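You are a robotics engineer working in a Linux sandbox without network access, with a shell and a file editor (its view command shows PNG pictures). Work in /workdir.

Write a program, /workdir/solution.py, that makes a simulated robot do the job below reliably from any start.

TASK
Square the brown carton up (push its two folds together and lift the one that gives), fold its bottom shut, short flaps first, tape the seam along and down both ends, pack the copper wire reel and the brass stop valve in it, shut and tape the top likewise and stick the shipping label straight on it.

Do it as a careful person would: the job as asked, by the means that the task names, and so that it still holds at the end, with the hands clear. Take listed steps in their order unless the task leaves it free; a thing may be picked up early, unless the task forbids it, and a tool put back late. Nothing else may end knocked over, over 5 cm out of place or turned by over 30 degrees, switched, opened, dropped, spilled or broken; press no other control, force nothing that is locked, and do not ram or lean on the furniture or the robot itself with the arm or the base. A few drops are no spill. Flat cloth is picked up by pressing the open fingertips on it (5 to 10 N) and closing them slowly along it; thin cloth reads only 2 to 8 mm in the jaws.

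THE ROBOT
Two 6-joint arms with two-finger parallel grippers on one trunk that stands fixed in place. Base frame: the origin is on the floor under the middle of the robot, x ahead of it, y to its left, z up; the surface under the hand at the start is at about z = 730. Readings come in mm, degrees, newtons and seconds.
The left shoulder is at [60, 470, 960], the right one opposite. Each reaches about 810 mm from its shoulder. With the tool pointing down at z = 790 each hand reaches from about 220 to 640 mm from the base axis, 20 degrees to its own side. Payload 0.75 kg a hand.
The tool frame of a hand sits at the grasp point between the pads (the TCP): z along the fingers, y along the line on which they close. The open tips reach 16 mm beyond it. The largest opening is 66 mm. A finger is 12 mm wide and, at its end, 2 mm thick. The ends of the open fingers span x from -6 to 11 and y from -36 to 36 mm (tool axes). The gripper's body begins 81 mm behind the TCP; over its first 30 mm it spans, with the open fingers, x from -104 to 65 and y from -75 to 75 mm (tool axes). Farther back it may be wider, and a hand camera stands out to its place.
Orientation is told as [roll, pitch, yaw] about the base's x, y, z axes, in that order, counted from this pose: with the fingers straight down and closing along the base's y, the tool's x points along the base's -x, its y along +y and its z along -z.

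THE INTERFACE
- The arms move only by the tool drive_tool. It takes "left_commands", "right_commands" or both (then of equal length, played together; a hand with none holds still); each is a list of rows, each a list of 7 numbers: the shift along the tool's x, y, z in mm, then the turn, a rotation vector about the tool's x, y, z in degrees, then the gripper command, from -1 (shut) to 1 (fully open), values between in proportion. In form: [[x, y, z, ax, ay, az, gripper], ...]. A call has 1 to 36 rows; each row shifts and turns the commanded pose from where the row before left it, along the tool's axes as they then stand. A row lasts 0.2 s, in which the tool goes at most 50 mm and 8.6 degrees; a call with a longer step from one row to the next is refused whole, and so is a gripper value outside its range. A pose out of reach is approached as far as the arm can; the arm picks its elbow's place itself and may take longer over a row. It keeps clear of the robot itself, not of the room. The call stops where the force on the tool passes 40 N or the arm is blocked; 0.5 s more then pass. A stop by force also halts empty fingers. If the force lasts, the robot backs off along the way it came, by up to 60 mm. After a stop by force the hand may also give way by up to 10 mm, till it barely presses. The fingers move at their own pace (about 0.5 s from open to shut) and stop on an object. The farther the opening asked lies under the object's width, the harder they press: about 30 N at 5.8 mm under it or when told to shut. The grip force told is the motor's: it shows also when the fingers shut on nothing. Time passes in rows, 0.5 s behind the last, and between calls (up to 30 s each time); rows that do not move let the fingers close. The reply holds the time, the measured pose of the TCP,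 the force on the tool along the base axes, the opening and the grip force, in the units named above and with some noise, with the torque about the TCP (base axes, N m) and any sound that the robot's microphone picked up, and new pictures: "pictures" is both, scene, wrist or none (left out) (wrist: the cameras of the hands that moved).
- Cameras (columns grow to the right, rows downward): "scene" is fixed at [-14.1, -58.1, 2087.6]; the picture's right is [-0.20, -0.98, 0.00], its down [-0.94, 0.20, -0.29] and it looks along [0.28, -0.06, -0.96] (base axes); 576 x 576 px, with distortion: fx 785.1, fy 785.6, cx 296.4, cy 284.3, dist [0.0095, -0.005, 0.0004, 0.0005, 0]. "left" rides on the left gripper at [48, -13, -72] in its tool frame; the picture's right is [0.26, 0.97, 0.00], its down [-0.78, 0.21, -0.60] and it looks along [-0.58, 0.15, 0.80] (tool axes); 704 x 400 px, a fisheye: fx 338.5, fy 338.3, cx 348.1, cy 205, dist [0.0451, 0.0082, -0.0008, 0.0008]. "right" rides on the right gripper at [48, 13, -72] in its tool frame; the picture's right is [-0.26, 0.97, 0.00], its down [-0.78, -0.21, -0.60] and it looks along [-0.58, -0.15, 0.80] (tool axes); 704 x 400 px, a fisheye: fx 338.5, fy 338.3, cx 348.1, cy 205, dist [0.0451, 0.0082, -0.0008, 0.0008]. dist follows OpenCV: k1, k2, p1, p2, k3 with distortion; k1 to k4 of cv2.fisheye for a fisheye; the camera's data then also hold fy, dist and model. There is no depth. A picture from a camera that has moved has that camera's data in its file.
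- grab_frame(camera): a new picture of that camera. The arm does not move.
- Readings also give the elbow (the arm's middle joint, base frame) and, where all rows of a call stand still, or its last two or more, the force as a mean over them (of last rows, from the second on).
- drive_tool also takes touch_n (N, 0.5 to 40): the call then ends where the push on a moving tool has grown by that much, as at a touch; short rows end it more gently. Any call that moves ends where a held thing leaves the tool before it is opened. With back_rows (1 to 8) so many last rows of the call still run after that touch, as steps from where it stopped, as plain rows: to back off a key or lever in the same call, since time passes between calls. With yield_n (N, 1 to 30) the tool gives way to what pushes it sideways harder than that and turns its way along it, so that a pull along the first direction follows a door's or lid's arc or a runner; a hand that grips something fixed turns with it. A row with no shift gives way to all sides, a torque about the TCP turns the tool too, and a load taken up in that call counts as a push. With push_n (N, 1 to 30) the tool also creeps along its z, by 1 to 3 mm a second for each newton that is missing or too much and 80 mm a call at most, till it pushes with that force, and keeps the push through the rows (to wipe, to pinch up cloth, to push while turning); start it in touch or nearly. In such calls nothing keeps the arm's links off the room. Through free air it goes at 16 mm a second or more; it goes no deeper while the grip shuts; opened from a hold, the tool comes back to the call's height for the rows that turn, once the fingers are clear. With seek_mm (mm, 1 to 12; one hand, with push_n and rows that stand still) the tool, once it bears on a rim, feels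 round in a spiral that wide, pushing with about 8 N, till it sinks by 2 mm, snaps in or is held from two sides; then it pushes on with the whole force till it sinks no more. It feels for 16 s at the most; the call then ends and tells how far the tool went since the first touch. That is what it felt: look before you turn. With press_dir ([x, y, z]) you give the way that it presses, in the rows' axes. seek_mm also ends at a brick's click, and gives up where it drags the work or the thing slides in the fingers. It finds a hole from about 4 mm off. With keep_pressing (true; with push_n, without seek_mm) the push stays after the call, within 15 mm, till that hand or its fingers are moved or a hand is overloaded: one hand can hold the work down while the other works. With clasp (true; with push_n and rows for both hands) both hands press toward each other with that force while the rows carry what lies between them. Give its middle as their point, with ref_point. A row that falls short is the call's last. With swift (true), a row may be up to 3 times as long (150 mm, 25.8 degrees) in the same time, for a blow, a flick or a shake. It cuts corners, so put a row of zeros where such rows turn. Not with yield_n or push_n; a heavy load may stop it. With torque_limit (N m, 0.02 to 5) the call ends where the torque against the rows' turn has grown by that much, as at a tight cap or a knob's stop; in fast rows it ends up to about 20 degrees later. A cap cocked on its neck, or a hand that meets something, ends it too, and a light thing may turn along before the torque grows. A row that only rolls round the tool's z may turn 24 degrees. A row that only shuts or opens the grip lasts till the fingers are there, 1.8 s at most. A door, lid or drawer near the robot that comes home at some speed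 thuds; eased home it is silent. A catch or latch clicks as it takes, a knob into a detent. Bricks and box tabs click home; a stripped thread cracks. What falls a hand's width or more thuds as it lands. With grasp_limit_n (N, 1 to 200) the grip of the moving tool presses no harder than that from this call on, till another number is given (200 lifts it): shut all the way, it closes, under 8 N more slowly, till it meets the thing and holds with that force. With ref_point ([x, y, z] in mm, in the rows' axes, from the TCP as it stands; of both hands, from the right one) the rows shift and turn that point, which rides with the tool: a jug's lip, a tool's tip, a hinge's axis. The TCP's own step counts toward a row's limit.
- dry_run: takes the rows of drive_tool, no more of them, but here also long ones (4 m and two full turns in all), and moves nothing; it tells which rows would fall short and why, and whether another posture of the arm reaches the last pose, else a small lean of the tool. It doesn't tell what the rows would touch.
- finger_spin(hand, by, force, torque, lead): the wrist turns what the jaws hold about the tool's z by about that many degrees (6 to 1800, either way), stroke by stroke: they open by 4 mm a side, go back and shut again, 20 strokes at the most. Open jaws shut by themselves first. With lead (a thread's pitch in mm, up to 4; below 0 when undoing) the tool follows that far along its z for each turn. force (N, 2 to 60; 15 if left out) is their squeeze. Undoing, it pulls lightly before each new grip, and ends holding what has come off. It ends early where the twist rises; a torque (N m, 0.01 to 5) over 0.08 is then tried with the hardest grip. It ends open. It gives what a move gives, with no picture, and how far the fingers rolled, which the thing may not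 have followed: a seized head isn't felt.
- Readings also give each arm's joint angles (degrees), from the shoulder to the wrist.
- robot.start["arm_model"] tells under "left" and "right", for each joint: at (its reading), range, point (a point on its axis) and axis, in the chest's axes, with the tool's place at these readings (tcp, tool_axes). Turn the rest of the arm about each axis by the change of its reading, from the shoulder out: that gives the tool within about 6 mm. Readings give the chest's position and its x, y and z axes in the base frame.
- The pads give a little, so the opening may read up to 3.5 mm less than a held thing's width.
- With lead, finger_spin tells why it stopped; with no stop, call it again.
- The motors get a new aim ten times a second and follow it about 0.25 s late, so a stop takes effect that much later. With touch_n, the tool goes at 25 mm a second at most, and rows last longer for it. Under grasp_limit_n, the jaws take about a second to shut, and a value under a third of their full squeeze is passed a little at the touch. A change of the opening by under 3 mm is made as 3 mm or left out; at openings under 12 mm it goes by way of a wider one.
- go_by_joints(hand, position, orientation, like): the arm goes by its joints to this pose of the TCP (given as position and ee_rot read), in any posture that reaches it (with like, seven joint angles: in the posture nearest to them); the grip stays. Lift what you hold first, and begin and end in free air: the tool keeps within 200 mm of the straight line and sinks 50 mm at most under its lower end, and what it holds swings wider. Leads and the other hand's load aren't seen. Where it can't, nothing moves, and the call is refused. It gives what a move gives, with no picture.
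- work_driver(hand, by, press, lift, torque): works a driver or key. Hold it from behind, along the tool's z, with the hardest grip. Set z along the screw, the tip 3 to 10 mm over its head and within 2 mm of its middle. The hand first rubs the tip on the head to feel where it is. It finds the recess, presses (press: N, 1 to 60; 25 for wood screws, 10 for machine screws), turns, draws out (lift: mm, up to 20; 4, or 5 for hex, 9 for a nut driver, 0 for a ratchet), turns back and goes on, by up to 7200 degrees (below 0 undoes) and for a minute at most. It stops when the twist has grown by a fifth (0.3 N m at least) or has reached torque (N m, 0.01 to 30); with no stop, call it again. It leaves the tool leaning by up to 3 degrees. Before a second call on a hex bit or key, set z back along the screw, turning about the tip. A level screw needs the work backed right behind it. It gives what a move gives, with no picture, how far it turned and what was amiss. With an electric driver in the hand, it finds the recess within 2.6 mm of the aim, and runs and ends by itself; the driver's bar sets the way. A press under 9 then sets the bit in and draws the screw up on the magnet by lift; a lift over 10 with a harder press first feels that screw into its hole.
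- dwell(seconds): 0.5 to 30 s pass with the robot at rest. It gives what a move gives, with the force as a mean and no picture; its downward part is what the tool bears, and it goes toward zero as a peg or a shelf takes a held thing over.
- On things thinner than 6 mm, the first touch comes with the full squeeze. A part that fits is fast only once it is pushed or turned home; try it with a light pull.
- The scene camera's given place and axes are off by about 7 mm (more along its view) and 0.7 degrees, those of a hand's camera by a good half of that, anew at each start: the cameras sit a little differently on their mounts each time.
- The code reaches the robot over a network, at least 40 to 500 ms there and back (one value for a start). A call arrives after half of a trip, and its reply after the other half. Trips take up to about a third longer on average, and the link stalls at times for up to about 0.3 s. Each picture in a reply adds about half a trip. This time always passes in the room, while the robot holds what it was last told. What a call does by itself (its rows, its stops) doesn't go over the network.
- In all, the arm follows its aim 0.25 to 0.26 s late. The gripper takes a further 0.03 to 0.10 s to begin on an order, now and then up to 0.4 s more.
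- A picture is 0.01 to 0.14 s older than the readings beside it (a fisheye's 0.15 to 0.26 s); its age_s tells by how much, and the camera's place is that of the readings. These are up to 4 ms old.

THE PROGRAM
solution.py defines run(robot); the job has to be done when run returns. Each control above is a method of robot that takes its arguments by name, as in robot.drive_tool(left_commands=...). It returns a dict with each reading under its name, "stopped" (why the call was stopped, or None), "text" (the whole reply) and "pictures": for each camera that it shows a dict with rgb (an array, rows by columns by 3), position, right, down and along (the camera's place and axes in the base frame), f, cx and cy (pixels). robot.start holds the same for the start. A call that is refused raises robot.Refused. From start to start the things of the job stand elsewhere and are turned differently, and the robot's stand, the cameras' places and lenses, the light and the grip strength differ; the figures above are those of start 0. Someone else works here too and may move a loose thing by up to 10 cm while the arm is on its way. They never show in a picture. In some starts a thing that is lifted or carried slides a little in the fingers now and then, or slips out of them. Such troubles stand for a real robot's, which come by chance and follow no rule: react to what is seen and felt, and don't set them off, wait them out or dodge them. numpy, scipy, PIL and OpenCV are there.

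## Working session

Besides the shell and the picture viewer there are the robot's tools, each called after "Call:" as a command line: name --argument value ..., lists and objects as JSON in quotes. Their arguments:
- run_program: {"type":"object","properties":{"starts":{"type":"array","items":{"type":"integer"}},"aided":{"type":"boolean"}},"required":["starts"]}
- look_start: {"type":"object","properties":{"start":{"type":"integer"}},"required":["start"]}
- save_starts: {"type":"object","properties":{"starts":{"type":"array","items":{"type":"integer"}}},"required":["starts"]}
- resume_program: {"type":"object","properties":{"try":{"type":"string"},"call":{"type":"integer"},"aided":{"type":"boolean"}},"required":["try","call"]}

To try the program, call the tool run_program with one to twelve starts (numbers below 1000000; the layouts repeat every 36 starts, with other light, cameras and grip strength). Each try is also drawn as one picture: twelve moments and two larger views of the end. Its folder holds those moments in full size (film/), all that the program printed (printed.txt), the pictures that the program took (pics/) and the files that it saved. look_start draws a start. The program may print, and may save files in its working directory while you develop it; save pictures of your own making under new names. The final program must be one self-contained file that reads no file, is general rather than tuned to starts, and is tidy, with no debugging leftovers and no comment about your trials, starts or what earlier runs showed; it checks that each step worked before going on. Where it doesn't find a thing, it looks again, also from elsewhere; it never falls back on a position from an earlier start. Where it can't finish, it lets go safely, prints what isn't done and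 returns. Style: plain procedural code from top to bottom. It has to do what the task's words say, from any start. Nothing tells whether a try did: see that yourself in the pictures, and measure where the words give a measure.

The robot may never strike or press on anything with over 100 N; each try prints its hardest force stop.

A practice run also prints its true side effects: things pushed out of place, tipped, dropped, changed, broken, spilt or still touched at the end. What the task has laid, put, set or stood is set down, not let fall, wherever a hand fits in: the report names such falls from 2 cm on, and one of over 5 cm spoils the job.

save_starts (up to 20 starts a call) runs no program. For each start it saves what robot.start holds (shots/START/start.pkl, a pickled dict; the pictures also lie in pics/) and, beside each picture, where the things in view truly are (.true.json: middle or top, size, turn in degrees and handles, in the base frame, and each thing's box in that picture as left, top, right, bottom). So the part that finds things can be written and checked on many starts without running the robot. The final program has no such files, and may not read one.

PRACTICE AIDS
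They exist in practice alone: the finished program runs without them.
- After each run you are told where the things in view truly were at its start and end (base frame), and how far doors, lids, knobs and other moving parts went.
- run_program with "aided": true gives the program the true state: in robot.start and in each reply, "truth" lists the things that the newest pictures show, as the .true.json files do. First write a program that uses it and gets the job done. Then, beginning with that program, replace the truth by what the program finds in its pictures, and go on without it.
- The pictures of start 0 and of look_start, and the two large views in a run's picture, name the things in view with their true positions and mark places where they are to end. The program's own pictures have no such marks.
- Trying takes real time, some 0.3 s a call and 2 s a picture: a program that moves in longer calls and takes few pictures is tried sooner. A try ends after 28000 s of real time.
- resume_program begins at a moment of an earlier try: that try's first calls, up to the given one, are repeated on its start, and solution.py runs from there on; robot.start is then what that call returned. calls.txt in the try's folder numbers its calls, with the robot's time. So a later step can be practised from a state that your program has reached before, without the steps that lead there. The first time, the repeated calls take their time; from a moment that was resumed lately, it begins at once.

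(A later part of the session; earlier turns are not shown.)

```bash
cd /workdir; ls; wc -l src/*
```

```text
cam.py
cases.py
col.py
dv.py
e10.py
e11.py
e11b.py
e12.py
e13.py
e14.py
e15.py
e16.py
e17.py
e18.py
e19.py
e2.py
e20.py
e21.py
e22.py
e23.py
e24.py
e25.py
e26.py
e27.py
e28.py
e29.py
e3.py
e30.py
e31.py
e32.py
e33.py
e34.py
e35.py
e36.py
e37.py
e38.py
e39.py
e4.py
e5.py
e6.py
e7.py
e8.py
e9.py
explore1.py
fake.py
fake2.py
fliplib.py
gunlib.py
kfit.py
kin.py
last.sh
lay.py
lib0.py
lib1.py
lib2.py
mk.py
mk.sh
mk2.sh
mont.py
off.py
pics
runs
sag.py
sag2.py
sfm.py
shots
sm.py
solution.py
src
start0
stiff.py
survey_opt.py
survey_opt2.py
t.py
t1.py
t10.py
t11.py
t12.py
t13.py
t14.py
t15.py
t2.py
t3.py
t4.py
t5.py
t6.py
t7.py
t8.py
t9.py
tl.py
truths.py
v
x1.py
x2.py
x3.py
x4.py
x5.py
x6.py
  414 src/a_base.py
  178 src/b_camera.py
  181 src/c_find.py
  434 src/d_plan.py
   89 src/dev.py
  148 src/e_look.py
  360 src/f_job.py
 1804 total
```

```bash
cd /workdir; cat src/a_base.py
```

```text
"""Erects a carton, tapes its bottom, packs it, tapes its top and labels it.

Lengths are in mm, angles in degrees, forces in N, places in the base frame. A pose is (position, axes);
a waypoint is a pose, with the force that the tool is to exert there as an optional third member.
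"""
import re

import cv2
import numpy as np
from scipy.sparse import coo_matrix
from scipy.sparse.csgraph import connected_components
from scipy.spatial.transform import Rotation

X, Y, Z = np.eye(3)
LEFT, RIGHT = HANDS = ("left", "right")
SIDE = {LEFT: 1, RIGHT: -1}
OTHER = {LEFT: RIGHT, RIGHT: LEFT}
TABLE = 730.0
STATE = {}  # the robot, its last reply, and what has been found out about the room


class Trouble(Exception):
    """A step has not worked."""


# ---------------------------------------------------------------- geometry

def sin(angle):
    return np.sin(np.radians(angle))


def cos(angle):
    return np.cos(np.radians(angle))


def norm(v):
    return np.linalg.norm(v, axis=-1)


def unit(v):
    return np.asarray(v, float) / norm(v)[..., None]


def heading(angle):
    return np.stack([cos(angle), sin(angle), 0 * cos(angle)], -1)


def azimuth(v):
    return np.degrees(np.arctan2(v[1], v[0]))


def wrap(angle, period=360):
    return (angle + period / 2) % period - period / 2


def rot(axis, angle):
    x, y, z = unit(axis)
    k = np.array([[0, -z, y], [z, 0, -x], [-y, x, 0]])
    return np.eye(3) + sin(angle) * k + (1 - cos(angle)) * k @ k


def frame(z, x):
    """Axes with this z, and with x as near to the given one as can be."""
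    y = unit(np.cross(z, x))
    return np.column_stack([np.cross(y, unit(z)), y, unit(z)])


def moved(pose, shift):
    return (pose[0] + shift, *pose[1:])


def grid(*ranges):
    return np.stack(np.meshgrid(*ranges, indexing="ij"), -1).reshape(-1, len(ranges)).astype(float)


# ---------------------------------------------------------------- the arms

LINKS = np.array([[0, 0, 0], [0, 0, 0], [60, 0, 300], [0, 0, 200], [0, 0, 100], [0, 0, 0]], float)
LOWEST = np.array([-175, -104, 2, -175, -105, -175.0])
HIGHEST = np.array([175, 70, 178, 175, 126, 175.0])
STIFFNESS = np.array([1.2, 4.2, 3.8, 0.7, 1.3, 0.19])  # N m per degree
FARTHEST_LEAD = 50  # a command that lies much farther beyond the tool counts as a blocked arm
DOWN = np.diag([-1.0, 1, -1])
TIP = np.array([2, 0, 16.0])
SHOULDER = {hand: (np.array([60.0, 470 * SIDE[hand], 960]), np.eye(3)) for hand in HANDS}  # as the readings have it
ARM = {hand: {} for hand in HANDS}


def chain(hand, q, shoulder=None):
    """The joints' points and axes, and the tool's pose, at the joint angles q."""
    (p, axes), points, directions = shoulder or ARM[hand]["shoulder"], [], []
    roll = -SIDE[hand] * Z
    for link, axis, angle in zip(LINKS, (roll, Y, Y, roll, Y, roll), q):
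        p = p + axes @ link
        points.append(p)
        directions.append(axes @ axis)
        axes = axes @ rot(axis, angle)
    return np.array(points), np.array(directions), p + 200 * axes[:, 2], axes


def forward(hand, q, shoulder=None):
    return chain(hand, q, shoulder)[2:]


def inverse(hand, pose, near=None, shoulder=None):
    """Joint angles for a pose, in the posture nearest to near; None if it is too far."""
    p, axes = shoulder or ARM[hand]["shoulder"]
    w = (pose[0] - 200 * pose[1][:, 2] - p) @ axes
    d, upper, fore, crank = norm(w), np.hypot(60, 300), 300, np.arctan2(60, 300)
    if not 60 < d < upper + fore - 0.5:
        return None
    q2 = np.arctan2(np.hypot(w[0], w[1]), w[2]) - np.arccos((upper**2 + d**2 - fore**2) / (2 * upper * d)) - crank
    q3 = np.pi - np.arccos((upper**2 + fore**2 - d**2) / (2 * upper * fore)) + crank
    m = (axes @ rot(Z, azimuth(w)) @ rot(Y, np.degrees(q2 + q3))).T @ pose[1]
    s = -SIDE[hand]
    q = np.degrees([s * np.arctan2(w[1], w[0]), q2, q3, s * np.arctan2(m[1, 2], m[0, 2]),
                    np.arccos(np.clip(m[2, 2], -1, 1)), s * np.arctan2(m[2, 1], -m[2, 0])])
    return q if near is None or np.abs(q - near).sum() <= np.abs(flipped(q) - near).sum() else flipped(q)


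def flipped(q):
    """The other posture of the wrist for the same pose."""
    return np.r_[q[:3], wrap(q[3] + 180), -q[4], wrap(q[5] + 180)]


def within(q, margin=0):
    return q is not None and (q > LOWEST + margin).all() and (q < HIGHEST - margin).all()


def lever(hand, q, point):
    """The matrix that turns a force at a point of the tool into joint torques."""
    points, axes, p, tool = chain(hand, q)
    return np.cross(axes, p + tool @ point - points) / 1000


def droop(hand, q):
    """How far the joints sag under the arm's weight and its load, and their dead band."""
    points, axes, _, tool = chain(hand, q)
    index = np.arange(6)[:, None]
    arms = (points[4] + tool @ [-15, 0, 80] - points
            + 0.7 * (points[4] - points) * (index < 3) + 0.8 * (points[2] - points) * (index < 2))
    moment = (np.cross(arms, -Z) * axes).sum(1) / 1000
    weight, middle = ARM[hand]["load"]
    sag = moment * [0, 1.22, 0.8, 5.5, 4, 0] - weight * lever(hand, q, middle) @ Z / STIFFNESS
    return sag, np.array([0.14, 0.27 + 0.57 * abs(moment[1]), 0.43, 0.22, 0.18, 0.2])


def read_joints(hand):
    """The joint angles as read, refined by the finer reading of the tool's pose."""
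    reply = STATE["reply"]
    q = np.array(reply[hand + "_joint angles"])[[0, 1, 3, 4, 5, 6]]
    axes = Rotation.from_euler("xyz", reply[hand + "_ee_rot"], degrees=True).as_matrix() @ DOWN
    fine = inverse(hand, (np.array(reply[hand + "_position"]), axes), q, SHOULDER[hand])
    return fine if fine is not None and np.abs(fine - q).max() < 0.5 else q


def joints(hand):
    return read_joints(hand) + ARM[hand]["offset"]


def actual(hand, point=TIP):
    """Where a point of the tool has got to."""
    p, axes = forward(hand, joints(hand))
    return p + axes @ point


def aimed(hand):
    return forward(hand, ARM[hand]["aim"])


def opening(hand):
    return STATE["reply"][hand + "_gripper_width"]


def call(control, **arguments):
    reply = getattr(STATE["robot"], control)(**arguments)
    STATE["reply"] = {**STATE["reply"], **reply}
    STATE["sounds"] += str(reply.get("heard") or "")
    return reply


def by_joints(hand, q):
    """Sends an arm to the joint angles q by its joints; tells whether it went."""
    arm = ARM[hand]
    read = q - arm["offset"] - droop(hand, q)[0]
    p, axes = forward(hand, read, SHOULDER[hand])
    try:
        call("go_by_joints", hand=hand, position=p.tolist(), like=np.insert(read, 2, 0).tolist(),
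             orientation=Rotation.from_matrix(axes @ DOWN).as_euler("xyz", degrees=True).tolist())
    except STATE["robot"].Refused:
        return False
    arm.update(aim=q, lead=np.zeros(6), push=np.zeros(3), command=(p, axes))
    return True


def anchor(hand):
    """Makes the commanded pose known, as that which keeps the arm where it is."""
    if not by_joints(hand, joints(hand)):
        ARM[hand].update(aim=joints(hand), lead=np.zeros(6), push=np.zeros(3),
                         command=forward(hand, read_joints(hand), SHOULDER[hand]))


def next_row(hand, q, push, lead):
    """The row that brings the soft arm to the joint angles q, pushing with the given force."""
    arm = ARM[hand]
    sag, band = droop(hand, q)
    if lead:
        arm["lead"] = np.clip(arm["lead"] + 2 * (q - arm["aim"]), -band, band)
    beyond = lever(hand, q, arm["point"]) @ push / STIFFNESS
    beyond *= FARTHEST_LEAD / max(1000 * norm(np.radians(beyond) @ lever(hand, q, np.zeros(3))), FARTHEST_LEAD)
    goal = forward(hand, q + arm["lead"] - arm["offset"] - sag + beyond, SHOULDER[hand])
    p, axes = arm["command"]
    shift = axes.T @ (goal[0] - p)
    turn = Rotation.from_matrix(axes.T @ goal[1]).as_rotvec(degrees=True)
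    shift, turn = shift * 49.5 / max(norm(shift), 49.5), turn * 8.5 / max(norm(turn), 8.5)
    arm.update(aim=q, push=push, command=(p + axes @ shift, axes @ Rotation.from_rotvec(turn, True).as_matrix()))
    return [*shift.tolist(), *turn.tolist(), float(np.clip(arm["jaws"] / 33 - 1, -1, 1))]


def play(tracks, lead=True):
    """Plays a list of (joint angles, push) for each hand, a row for each."""
    while any(tracks.values()):
        rows = {hand + "_commands": [next_row(hand, q, push, lead) for q, push in track[:36]]
                for hand, track in tracks.items()}
        reply, played = call("drive_tool", **rows), 36
        cause = reply["stopped"] or "out of reach" * ("out of reach" in reply["text"])
        if cause:
            for hand in HANDS:
                anchor(hand)
            if "left the tool" not in cause or any(ARM[hand]["carried"] for hand in tracks):
                raise Trouble(f"a move was cut short ({cause})")
            played = int(re.search(r"\d+", cause)[0])
        tracks = {hand: track[played:] for hand, track in tracks.items()}


def count_rows(a, b, step, turn):
    angle = np.degrees(np.arccos(np.clip((np.trace(a[1].T @ b[1]) - 1) / 2, -1, 1)))
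    return int(np.ceil(max(norm(b[0] - a[0]) / step, angle / turn, 1)))


def go(left=None, right=None, step=25, turn=5, still=0, lead=True):
    """Moves the hands together in straight lines through their waypoints; step and turn are a row's."""
    ways = {hand: [way] if isinstance(way, tuple) else way for hand, way in zip(HANDS, (left, right)) if way}
    last = {hand: (*aimed(hand), ARM[hand]["push"]) for hand in ways}
    tracks = {hand: [(ARM[hand]["aim"], ARM[hand]["push"])] for hand in ways}
    for waypoints in zip(*ways.values()):
        goal = {hand: (*waypoint, np.zeros(3))[:3] for hand, waypoint in zip(ways, waypoints)}
        rows = max(max(count_rows(last[hand], goal[hand], step, turn),
                       int(np.ceil(norm(goal[hand][2] - last[hand][2]) / 3))) for hand in ways)
        for hand, track in tracks.items():
            a, b = last[hand], goal[hand]
            twist = Rotation.from_matrix(a[1].T @ b[1]).as_rotvec()
            for k in np.arange(1, rows + 1) / rows:
                pose = a[0] + k * (b[0] - a[0]), a[1] @ Rotation.from_rotvec(k * twist).as_matrix()
                q = inverse(hand, pose, track[-1][0])
                if not within(q) or np.abs(q - track[-1][0]).max() > 60:
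                    raise Trouble(f"the {hand} hand cannot reach {pose[0].round()}")
                track.append((q, a[2] + k * (b[2] - a[2])))
        last = goal
    play({hand: track[1:] + track[-1:] * still for hand, track in tracks.items()}, lead)


def set_jaws(hand, width, rows=3):
    """Opens or shuts the jaws with the arm at rest; with no rows, they move during the next move."""
    ARM[hand]["jaws"] = width
    if rows:
        play({hand: [(ARM[hand]["aim"], ARM[hand]["push"])] * rows})


def stick(tip, toward, slope, roll=0):
    """The pose with the fingertips at tip, pointing toward an azimuth and down by slope."""
    axes = frame(cos(slope) * heading(toward) - sin(slope) * Z, -sin(slope) * heading(toward) - cos(slope) * Z)
    axes = axes @ rot(Z, roll)
    return tip - axes @ TIP, axes


# ---------------------------------------------------------------- keeping clear

def solid(middle, size, axes=np.eye(3)):
    return np.array(middle, float), axes, np.array(size, float) / 2


def shell(x0, x1, y0, y1, z0, z1, pitch=22):
    """Points on the surface of a block."""
    points = grid(*[np.linspace(a, b, int(np.ceil((b - a) / pitch)) + 1) for a, b in ((x0, x1), (y0, y1), (z0, z1))])
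    return points[((points == [x0, y0, z0]) | (points == [x1, y1, z1])).any(1)]


FINGER = np.array([[x, y, z] for z in range(16, -53, -17)
                   for x in np.linspace(-3 - 0.37 * (16 - z), 8 + 0.32 * (16 - z), 3)
                   for y in (0, 2 + 0.37 * (16 - z))])
PALM = {hand: [shell(-25, 25, -76, 76, -99, -73), shell(-113, -60, -27, 27, -138, -93),
               shell(44, 65, -13 * SIDE[hand] - 14, -13 * SIDE[hand] + 14, -94, -72),
               shell(-60, -25, -20, 20, -133, -85), shell(-34, 34, -34, 34, -160, -100, 34)] for hand in HANDS}
ROOM = {"table": [solid((600, 0, TABLE - 100), (900, 3000, 200))], "beam": [solid((0, 0, 770), (350, 1400, 112))],
        "arm bases": [solid(p - 110 * Z, (110, 110, 100)) for p, _ in SHOULDER.values()],
        "leaflets": [solid((662, 0, TABLE - 29), (120, 3000, 900), rot(Y, 29))]}


def obstacles(*without):
    return [block for name, blocks in ROOM.items() if name not in without for block in blocks]


def fingers(width):
    finger = FINGER + width / 2 * Y
    return [finger, finger * [1, -1, 1]]


def outline(hand, q, width=None, carried=None):
    """Points all over the arm, the hand and what it carries, and a radius for each."""
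    points, _, p, axes = chain(hand, q)
    parts = PALM[hand] + (fingers(ARM[hand]["jaws"]) + ARM[hand]["carried"] if width is None else fingers(width) + carried)
    tool = np.vstack(parts) @ axes.T + p
    links = np.vstack([np.linspace(points[1], points[2], 7)[1:], np.linspace(points[2], points[4], 9),
                       p - 170 * axes[:, 2]])
    return np.vstack([tool, links]), np.r_[np.zeros(len(tool)), np.full(len(links), 40.0)]


def distance(points, block):
    beyond = np.abs((points - block[0]) @ block[1]) - block[2]
    return norm(np.maximum(beyond, 0)) + np.minimum(beyond.max(-1), 0)


def gap(points, radii, solids):
    return min((distance(points, block) - radii).min() for block in solids)


def arm_solids(hand, q):
    points, _, p, axes = chain(hand, q)
    parts = [((0, 0, -28), (56, 90, 90)), ((20, 0, -86), (90, 152, 28)), ((-45, 0, -115), (140, 60, 55)),
             ((0, 0, -165), (76, 76, 130))]
    parts += [((part.max(0) + part.min(0)) / 2, np.ptp(part, axis=0)) for part in ARM[hand]["carried"]]
    links = [solid((a + b) / 2, (70, 70, norm(b - a) + 60), frame(b - a, np.cross(b - a, Z) + 1e-6))
             for a, b in (points[[1, 2]], points[[2, 4]])]
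    return [solid(p + axes @ middle, size, axes) for middle, size in parts] + links


def joint_rows(hand, a, b):
    rows = 1
    while True:
        angles = np.linspace(a, b, rows + 1)
        poses = [forward(hand, q) for q in angles]
        if all(count_rows(u, v, 42, 7.5) == 1 for u, v in zip(poses, poses[1:])):
            return list(angles[1:])
        rows += 1 + rows // 8


def route(hand, a, b, solids):
    """Joint angles, row by row, that lead from a to b around the solids."""
    ends = [(points, gap(points, radii, solids)) for points, radii in (outline(hand, a), outline(hand, b))]

    def free(u, v):
        for q in np.linspace(u, v, int(np.abs(v - u).max() / 3) + 2):
            points, radii = outline(hand, q)
            if gap(points, radii, solids) < min(30, *[g - 3 + 0.15 * norm(points - end).max() for end, g in ends]):
                return False
        return True

    def around(q):
        p, axes = forward(hand, q)
        home = unit((SHOULDER[hand][0] - p) * [1, 1, 0])
        near = [inverse(hand, (p + k * way, axes), q)
                for k in (50, 100, 160, 230) for way in (Z, -axes[:, 2], unit(Z + home), home)]
        return [q] + [c for c in near if within(c) and np.abs(c - q).max() < 70 and free(q, c)][:8]

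    def length(way):
        return np.abs(np.diff(way, axis=0) * [2, 2, 2, 1, 1, 0.5]).max(1).sum()

    ways = [[a, b]]
    if not free(a, b):
        starts, goals, mean = around(a), around(b), (a + b) / 2
        high = [np.r_[mean[0] - back, lift, mean[3:]] for back in (0, 25, 50) for lift in ((-10, 80), (-35, 100))]
        ways = sorted(([a, u, v, b] for u in starts for v in goals), key=length)
        ways += sorted(([a, u, m, v, b] for u in starts[:5] for v in goals[:5] for m in high), key=length)
    for way in ways:
        if all(free(u, v) for u, v in zip(way[1:-2], way[2:-1])):
            return [q for u, v in zip(way, way[1:]) if norm(u - v) > 1e-6 for q in joint_rows(hand, u, v)] or [b]
    raise Trouble(f"there is no free way for the {hand} hand")


def sweep(ways):
    """Plays ways of joint angles. Where a wrist is nearly straight, rows would lose the posture: joints take over."""
    bent = np.all([np.abs(way)[:, 4] > 9 for way in ways.values()], 0)
    for part in np.split(np.arange(len(bent)), np.flatnonzero(np.diff(bent)) + 1):
        if bent[part[0]]:
            play({hand: [(way[k], np.zeros(3)) for k in [*part, part[-1]]] for hand, way in ways.items()})
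        elif not all(by_joints(hand, way[min(part[-1] + 1, len(way) - 1)]) for hand, way in ways.items()):
            raise Trouble("a wrist cannot turn over")


def travel(left=None, right=None):
    """Brings the hands through free air to poses or joint angles, together where their ways lie apart."""
    goals = {hand: inverse(hand, goal) if isinstance(goal, tuple) else np.array(goal, float)
             for hand, goal in zip(HANDS, (left, right)) if goal is not None}
    for hand, q in goals.items():
        if not within(q):
            raise Trouble(f"a place is out of the {hand} hand's reach")
    room = obstacles()
    if len(goals) == 2:
        ways = {hand: route(hand, ARM[hand]["aim"], goals[hand], room) for hand in HANDS}
        rows = max(map(len, ways.values()))
        ways = {hand: way + way[-1:] * (rows - len(way)) for hand, way in ways.items()}
        apart = [gap(*outline(LEFT, a), arm_solids(RIGHT, b)) for a, b in zip(ways[LEFT], ways[RIGHT])]
        if min(apart) > min(40, apart[0] - 3, apart[-1] - 3):
            return sweep(ways)
    for hand in sorted(goals, key=lambda h: -gap(*outline(h, goals[h]), arm_solids(OTHER[h], ARM[OTHER[h]]["aim"]))):
        sweep({hand: route(hand, ARM[hand]["aim"], goals[hand], room + arm_solids(OTHER[hand], ARM[OTHER[hand]]["aim"]))})


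def wake(robot):
    STATE.update(robot=robot, reply=robot.start, sounds="", errors=np.zeros(42))
    for hand in HANDS:
        ARM[hand].update(offset=np.zeros(6), shoulder=SHOULDER[hand], jaws=66, point=TIP, load=(0, TIP), carried=[])
        anchor(hand)
```

```bash
cd /workdir; cat src/f_job.py
```

```text
# ---------------------------------------------------------------- the job

def survey():
    ROOM["unknown"] = [solid((600, 0, TABLE + 60), (900, 3000, 120))]
    views = look_around()
    if not calibrate(views):
        views += look_around(8)
        if not calibrate(views):
            raise Trouble("the pictures do not tell where the hands truly are")
    for hand in HANDS:
        anchor(hand)
    learn_colours(views)
    for name in SHAPES:
        find(name, views)
    gun = THINGS["gun"]
    ROOM["unknown"] = [solid(own(gun, [0, -400, 30]), (900, 600, 60), rot(Z, gun[3]))]


def slide(flat, goal):
    """Slides the flat carton to the goal; where the left hand cannot reach it, the right one brings it half way."""
    def room_for(option):
        for hand, way in drag_way(flat, *option).items():
            yield from margins(hand, way, 0, obstacles("table", "flat carton"))

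    options = [(goal, {LEFT: (x, y), RIGHT: (x + 270, y)}) for y in (0, -35, -90) for x in (-50, -90)]
    halfway = flat + np.r_[own(goal, 75 * X) - own(flat, 75 * X), 0] / 2
    ways = drag_way(flat, *choose(options + [(halfway, {RIGHT: (75, 0)})], room_for, "to slide the carton", 6))
    for hand in ways:
        set_jaws(hand, 0, 0)
    if LEFT not in ways:
        travel(left=ASIDE)
    approach(**ways)
    go(**{hand: way[1:-1] for hand, way in ways.items()}, step=8)
    go(**{hand: way[-1] for hand, way in ways.items()})
    note("flat carton", goal)


def feel_table(flat):
    """Rests the fingers on the table beside the folds, and corrects each arm's height by that."""
    go(*beside_folds(flat, 14, 20), step=15)
    go(*[(*pose[:2], -4 * Z) for pose in beside_folds(flat, -3, 20)], step=4, still=2)
    errors = STATE["errors"].copy()
    misses = [TABLE - actual(hand, [8, 0, 16])[2] for hand in HANDS]
    if np.abs(misses).max() > 9:
        raise Trouble("the fingers did not come down on the table")
    errors[[8, 26, 38]] += [*misses, np.mean(misses)]
    adopt(errors)


def span():
    return norm(actual(LEFT, FOLD_EDGE) - actual(RIGHT, FOLD_EDGE))


def make_room():
    for name in ("reel", "valve"):
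        if THINGS[name][1] < NEAREST_Y:
            pass_on(name)
    stand, goal = standing_place(work_place(UPSIDE_DOWN)), None
    STATE["stand"] = stand
    for _ in range(5):
        flat = find("flat carton", look_at(own(THINGS["flat carton"], 75 * X)))
        if min(squaring_margins(flat, stand, obstacles("table", "flat carton"))) > 10:
            return
        goal = squaring_place(flat, stand) if goal is None else goal
        if norm((goal - flat) * [1, 1, 0, 3]) < 8:
            return
        slide(flat, goal)
    raise Trouble("the carton would not slide to where there is room")


def square_up():
    flat, stand = THINGS["flat carton"], STATE["stand"]
    way = opening_way(flat, stand)
    for hand in HANDS:
        set_jaws(hand, 40, 0)
    approach(*unzip([beside_folds(flat, 70, 20)] + way))
    feel_table(flat)
    go(*beside_folds(flat, 0, -6), step=2)
    go(*way[0], still=2, lead=False)
    if span() < 360:
        raise Trouble("a hand has slipped over its fold")
    go(*unzip(way[1:4]), step=4, still=2, lead=False)
    if span() > 362:
        raise Trouble("the carton did not open")
    del ROOM["flat carton"]
    go(*unzip(way[4:]), step=10, turn=4, still=2)
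    turning, lowering, leaving = standing_way(stand)
    go(*unzip(turning), step=12)
    call("dwell", seconds=8)
    if abs(span() - 160) > 15:
        raise Trouble("the carton has slipped from between the hands")
    go(*unzip(lowering), step=8, still=1)
    go(*unzip(leaving), step=8)
    note_carton(place=stand, waist=UPSIDE_DOWN, shear=10, flaps=np.zeros(4), lying=False)
    look_at_carton()


def fold_end_flaps():
    for side in (1, 0):
        for tries_left in (3, 2, 1, 0):
            if CARTON["flaps"][side] > 79:
                break
            if not tries_left:
                raise Trouble("a short flap does not stay down")
            hinge, inward = side_of(CARTON["place"], CARTON["waist"], side, CARTON["shear"])
            way = choose([short_flap_way(hinge, inward, turn) for turn in (1 - 2 * (side == 0), 1 - 2 * side)],
                         lambda way: margins(RIGHT, way, 66, obstacles("table", "carton")), "to fold a short flap", 10)
            travel(ASIDE, entry(RIGHT, way))
            go(right=way[1:-2], step=6, turn=4, still=1)
            set_jaws(RIGHT, 30)
            call("dwell", seconds=3.5)
            set_jaws(RIGHT, 66)
            go(right=way[-2:], step=12)
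            CARTON["flaps"][side] = 87
            look_at_carton(side)


def carry(way):
    coming, lifting, carrying, leaving = way
    set_jaws(LEFT, 0, 0)
    set_jaws(RIGHT, 50, 0)
    approach(*unzip(sum(way, [])))
    go(*unzip(coming[1:]), step=10)
    go(*unzip(lifting), step=4)
    go(*unzip(carrying), step=15, turn=6)
    go(*unzip(leaving), step=5)


def shift_carton():
    """Brings the carton to where there is room to work on it, unless it is there."""
    waist = CARTON["waist"]
    for _ in range(3):
        if min(work_margins(CARTON["place"], waist)) > 14:
            return
        work = work_place(waist)
        if norm((CARTON["place"] - work) * [1, 1, 0, 3]) < 12:
            return
        carry(shifting_way(CARTON["place"], work, waist))
        note_carton(place=work)
        look_at_carton()
    raise Trouble("the carton does not stay where there is room")


def fold_side_flaps():
    """Both hands shut the long flaps; then the left one reaches over the seam and holds them both."""
    place, waist = CARTON["place"], CARTON["waist"]
    ways = unzip(long_flaps_way(place, waist, CARTON["shear"], CARTON["flaps"][2:]))
    for hand in HANDS:
        set_jaws(hand, 0, 0)
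    approach(*ways)
    go(*[way[1:-1] for way in ways], step=6, still=3)
    if max(actual(hand)[2] for hand in HANDS) > TABLE + waist + 66:
        raise Trouble("a long flap does not shut")
    go(left=holding_way(place, waist)["ahead"], step=6)
    go(right=ways[1][-1], step=12)
    note_carton(shear=0, flaps=np.full(4, 90.0))
    if not measure_carton(look_at(own(place, (waist + 50) * Z), hands=[RIGHT]) + photograph(LEFT)):
        raise Trouble("the carton is not shut")


def fold_flaps():
    fold_end_flaps()
    shift_carton()


def hover_over(name, hand, way_for):
    """Brings a hand to the start of its way to a thing, till its camera finds the thing where the way leads."""
    for _ in range(4):
        before = THINGS[name]
        approach(**{hand: way_for(before)})
        if norm(find(name, photograph(hand))[:2] - before[:2]) < 6:
            way = way_for(THINGS[name])
            approach(**{hand: way})
            return way
    raise Trouble(f"the {name} does not stay in one place")


def take_gun():
    def way_for(gun):
        way = gun_lifting_way(gun, GUN_GRIP)
        return [moved(way[0], 90 * Z), moved(way[0], 25 * Z)] + way

    set_jaws(RIGHT, 66, 0)
    way = hover_over("gun", RIGHT, way_for)
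    set_jaws(RIGHT, 43, 0)
    go(right=way[1:3], step=8, still=1)
    set_jaws(RIGHT, 0, 4)
    if not 12 < opening(RIGHT) < 28:
        raise Trouble("the gun's handle is not in the jaws")
    del ROOM["gun"]
    ARM[RIGHT].update(load=(2, 8 * Z), carried=carried_gun(GUN_GRIP))
    go(right=way[3:6], step=12, turn=4)
    ARM[RIGHT].update(load=(4.3, GUN_GRIP[0] + GUN_GRIP[1] @ [20, -8, 26]))
    go(right=way[6:], step=15, turn=4)
    STATE["grip"] = GUN_GRIP


def put_gun_back():
    way = gun_lifting_way(THINGS["gun"], STATE["grip"])[::-1]
    approach(right=way)
    go(right=[way[1], moved(way[2], 3 * Z)], step=12, turn=4)
    ARM[RIGHT].update(load=(2, 8 * Z))
    go(right=way[3:], step=12, turn=4)
    ARM[RIGHT].update(load=(0, TIP), carried=[], point=TIP)
    set_jaws(RIGHT, 43, 4)
    go(right=moved(way[-1], 90 * Z))
    note("gun", THINGS["gun"])


def go_till_heard(sound, way):
    STATE["sounds"] = ""
    for waypoint in way:
        if sound not in STATE["sounds"]:
            go(right=waypoint, step=4, turn=3, still=1)


def lay_strip():
    grip = STATE["grip"]
    strip, holding = strip_way(CARTON["place"], CARTON["waist"], grip), holding_way(CARTON["place"], CARTON["waist"])
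    ARM[RIGHT]["point"] = grip[0] + grip[1] @ ROLLER
    approach(right=whole(strip))
    go(left=(*aimed(LEFT), -13 * Z))
    go(right=strip["coming"][1:], step=10)
    go_till_heard("rip", strip["starting"])
    go(right=strip["rising"], step=4, turn=3)
    go(left=(*aimed(LEFT), -6 * Z))
    go(right=strip["first"], step=4, turn=3)
    go(left=holding["yielding"], step=15)
    go(right=strip["second"], step=6, turn=3)
    go(left=holding["behind"], step=12)
    go(right=strip["falling"], step=3.5, turn=3)
    go_till_heard("snap", strip["cutting"])
    go(right=strip["leaving"], step=8)
    go(left=holding["leaving"], step=20)


def tape_seam():
    fold_side_flaps()
    take_gun()
    lay_strip()
    put_gun_back()
    if not tape_shown(look_at_carton() + look_at_ends()).all():
        raise Trouble("the tape is not all along the seam and down both ends")


def turn_over():
    goal = packing_place(CARTON["place"])
    if not CARTON["lying"]:
        carry(tipping_way(CARTON["place"], goal))
        note_carton(place=shifted(goal, -6 * X), lying=True)
        look_at_carton()
    carry(righting_way(CARTON["place"], goal))
    note_carton(place=goal, waist=UPRIGHT, shear=0, flaps=np.zeros(4), lying=False)
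    look_at_carton()


def spread_flaps():
    ways = unzip(spread_way(CARTON["place"]))
    for hand in HANDS:
        set_jaws(hand, 0, 0)
    approach(*ways)
    go(*[way[1:-3] for way in ways], step=6, still=10)
    go(*[way[-3:] for way in ways], step=10)
    CARTON["flaps"][2:] = -30
    look_at_carton(2, 3)
    if CARTON["flaps"][2:].max() > -15:
        raise Trouble("a long flap does not stay open")


def pick(name, hand):
    """Lifts the reel or the valve by its top rim; gives the hand's lean."""
    grasp = []

    def way_for(place):
        grasp[:] = best_grasp(hand, place, LEANS[hand], obstacles("table", name))[0] or ()
        if not grasp:
            raise Trouble(f"the {hand} hand cannot get at the {name}")
        return grasp_way(place, *grasp)

    set_jaws(hand, 66, 0)
    way = hover_over(name, hand, way_for)
    go(**{hand: way[1:]}, step=8, still=1)
    set_jaws(hand, 0, 4)
    if abs(opening(hand) - {"reel": 53, "valve": 31}[name]) > 6:
        raise Trouble(f"the {name} is not in the jaws")
    del ROOM[name]
    ARM[hand].update(carried=[shell(-36, 36, -36, 36, 10, 48)], load=(2, 30 * Z))
    go(**{hand: way[1::-1]}, step=12)
    return grasp[1]


def set_down(hand, way):
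    approach(**{hand: way})
    go(**{hand: way[1:-1]}, step=15)
    go(**{hand: way[-1]}, step=4, still=2)
    ARM[hand].update(carried=[], load=(0, TIP))
    set_jaws(hand, min(opening(hand) + 16, 66), 4)
    go(**{hand: way[-2::-1]}, step=15)


def pass_on(name):
    """The left hand brings a thing to where the right one can take it, if there is such a place."""
    grasp = best_grasp(LEFT, THINGS[name], LEANS[LEFT], obstacles("table", name))[0]
    if grasp is None or relay_place(name, grasp[1]) is None:
        return
    travel(right=ASIDE)
    lean = pick(name, LEFT)
    foot = relay_place(name, lean)
    if foot is None:
        raise Trouble(f"there is no room to set the {name} down")
    set_down(LEFT, grasp_way(foot, *best_grasp(LEFT, foot, [lean], obstacles("table"))[0]))
    note(name, foot)


def pack():
    for name in sorted({"reel", "valve"} & set(ROOM), key=lambda name: norm(THINGS[name][:3] - SHOULDER[RIGHT][0])):
        if best_grasp(RIGHT, THINGS[name], LEANS[RIGHT], obstacles("table", name))[1] < 10:
            pass_on(name)
        travel(left=ASIDE)
        pick(name, RIGHT)
        place, x = CARTON["place"], {"reel": 32, "valve": -32}[name]
        set_down(RIGHT, grasp_way(own(place, [x, 0, 8]), place[3] + 180 * (x > 0), 0, (205, 20, 0)))
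    look_at_carton()


def stick_label():
    shift_carton()
    set_jaws(LEFT, 66, 0)
    travel(right=ASIDE)
    way = hover_over("label", LEFT, peeling_way)
    set_jaws(LEFT, 26, 0)
    go(left=way[1:4], step=6, still=1)
    set_jaws(LEFT, 0, 4)
    go(left=way[4:], step=6)
    ARM[LEFT]["carried"] = [shell(-36, 40, -40, 0, 16, 114)]
    laying, dabbing = label_way(CARTON["place"]), dabbing_way(CARTON["place"])
    approach(left=laying)
    go(left=laying[1:-3], step=4)
    ARM[LEFT]["carried"] = []
    set_jaws(RIGHT, 0, 0)
    approach(right=dabbing)
    go(right=dabbing[1:12], step=8)
    set_jaws(LEFT, 10, 0)
    go(left=laying[-3], still=2)
    go(left=laying[-2:], step=5)
    go(right=dabbing[12:], step=8)
    views = look_at_carton()
    middle = shifted(CARTON["place"], [0, LABEL_Y, UPRIGHT + 52.5 - 75]) - [0, 0, 0, 90]
    place, score = search(views, (SHAPES["label"][0][:2], []), middle, (24, 24), 16)
    STATE["label"] = place - middle, score
    if score < 0.5 or abs(place[3] - middle[3]) > 5:
        raise Trouble("the label does not lie flat and straight on the top")


STEPS = [("find the things", survey), ("make room around the carton", make_room), ("square the carton up", square_up),
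         ("fold the bottom's short flaps", fold_flaps), ("shut and tape the bottom", tape_seam), ("turn the carton over", turn_over),
         ("open the top wide", spread_flaps), ("pack the reel and the valve", pack), ("fold the top's short flaps", fold_flaps),
         ("shut and tape the top", tape_seam), ("stick the label on", stick_label)]
```

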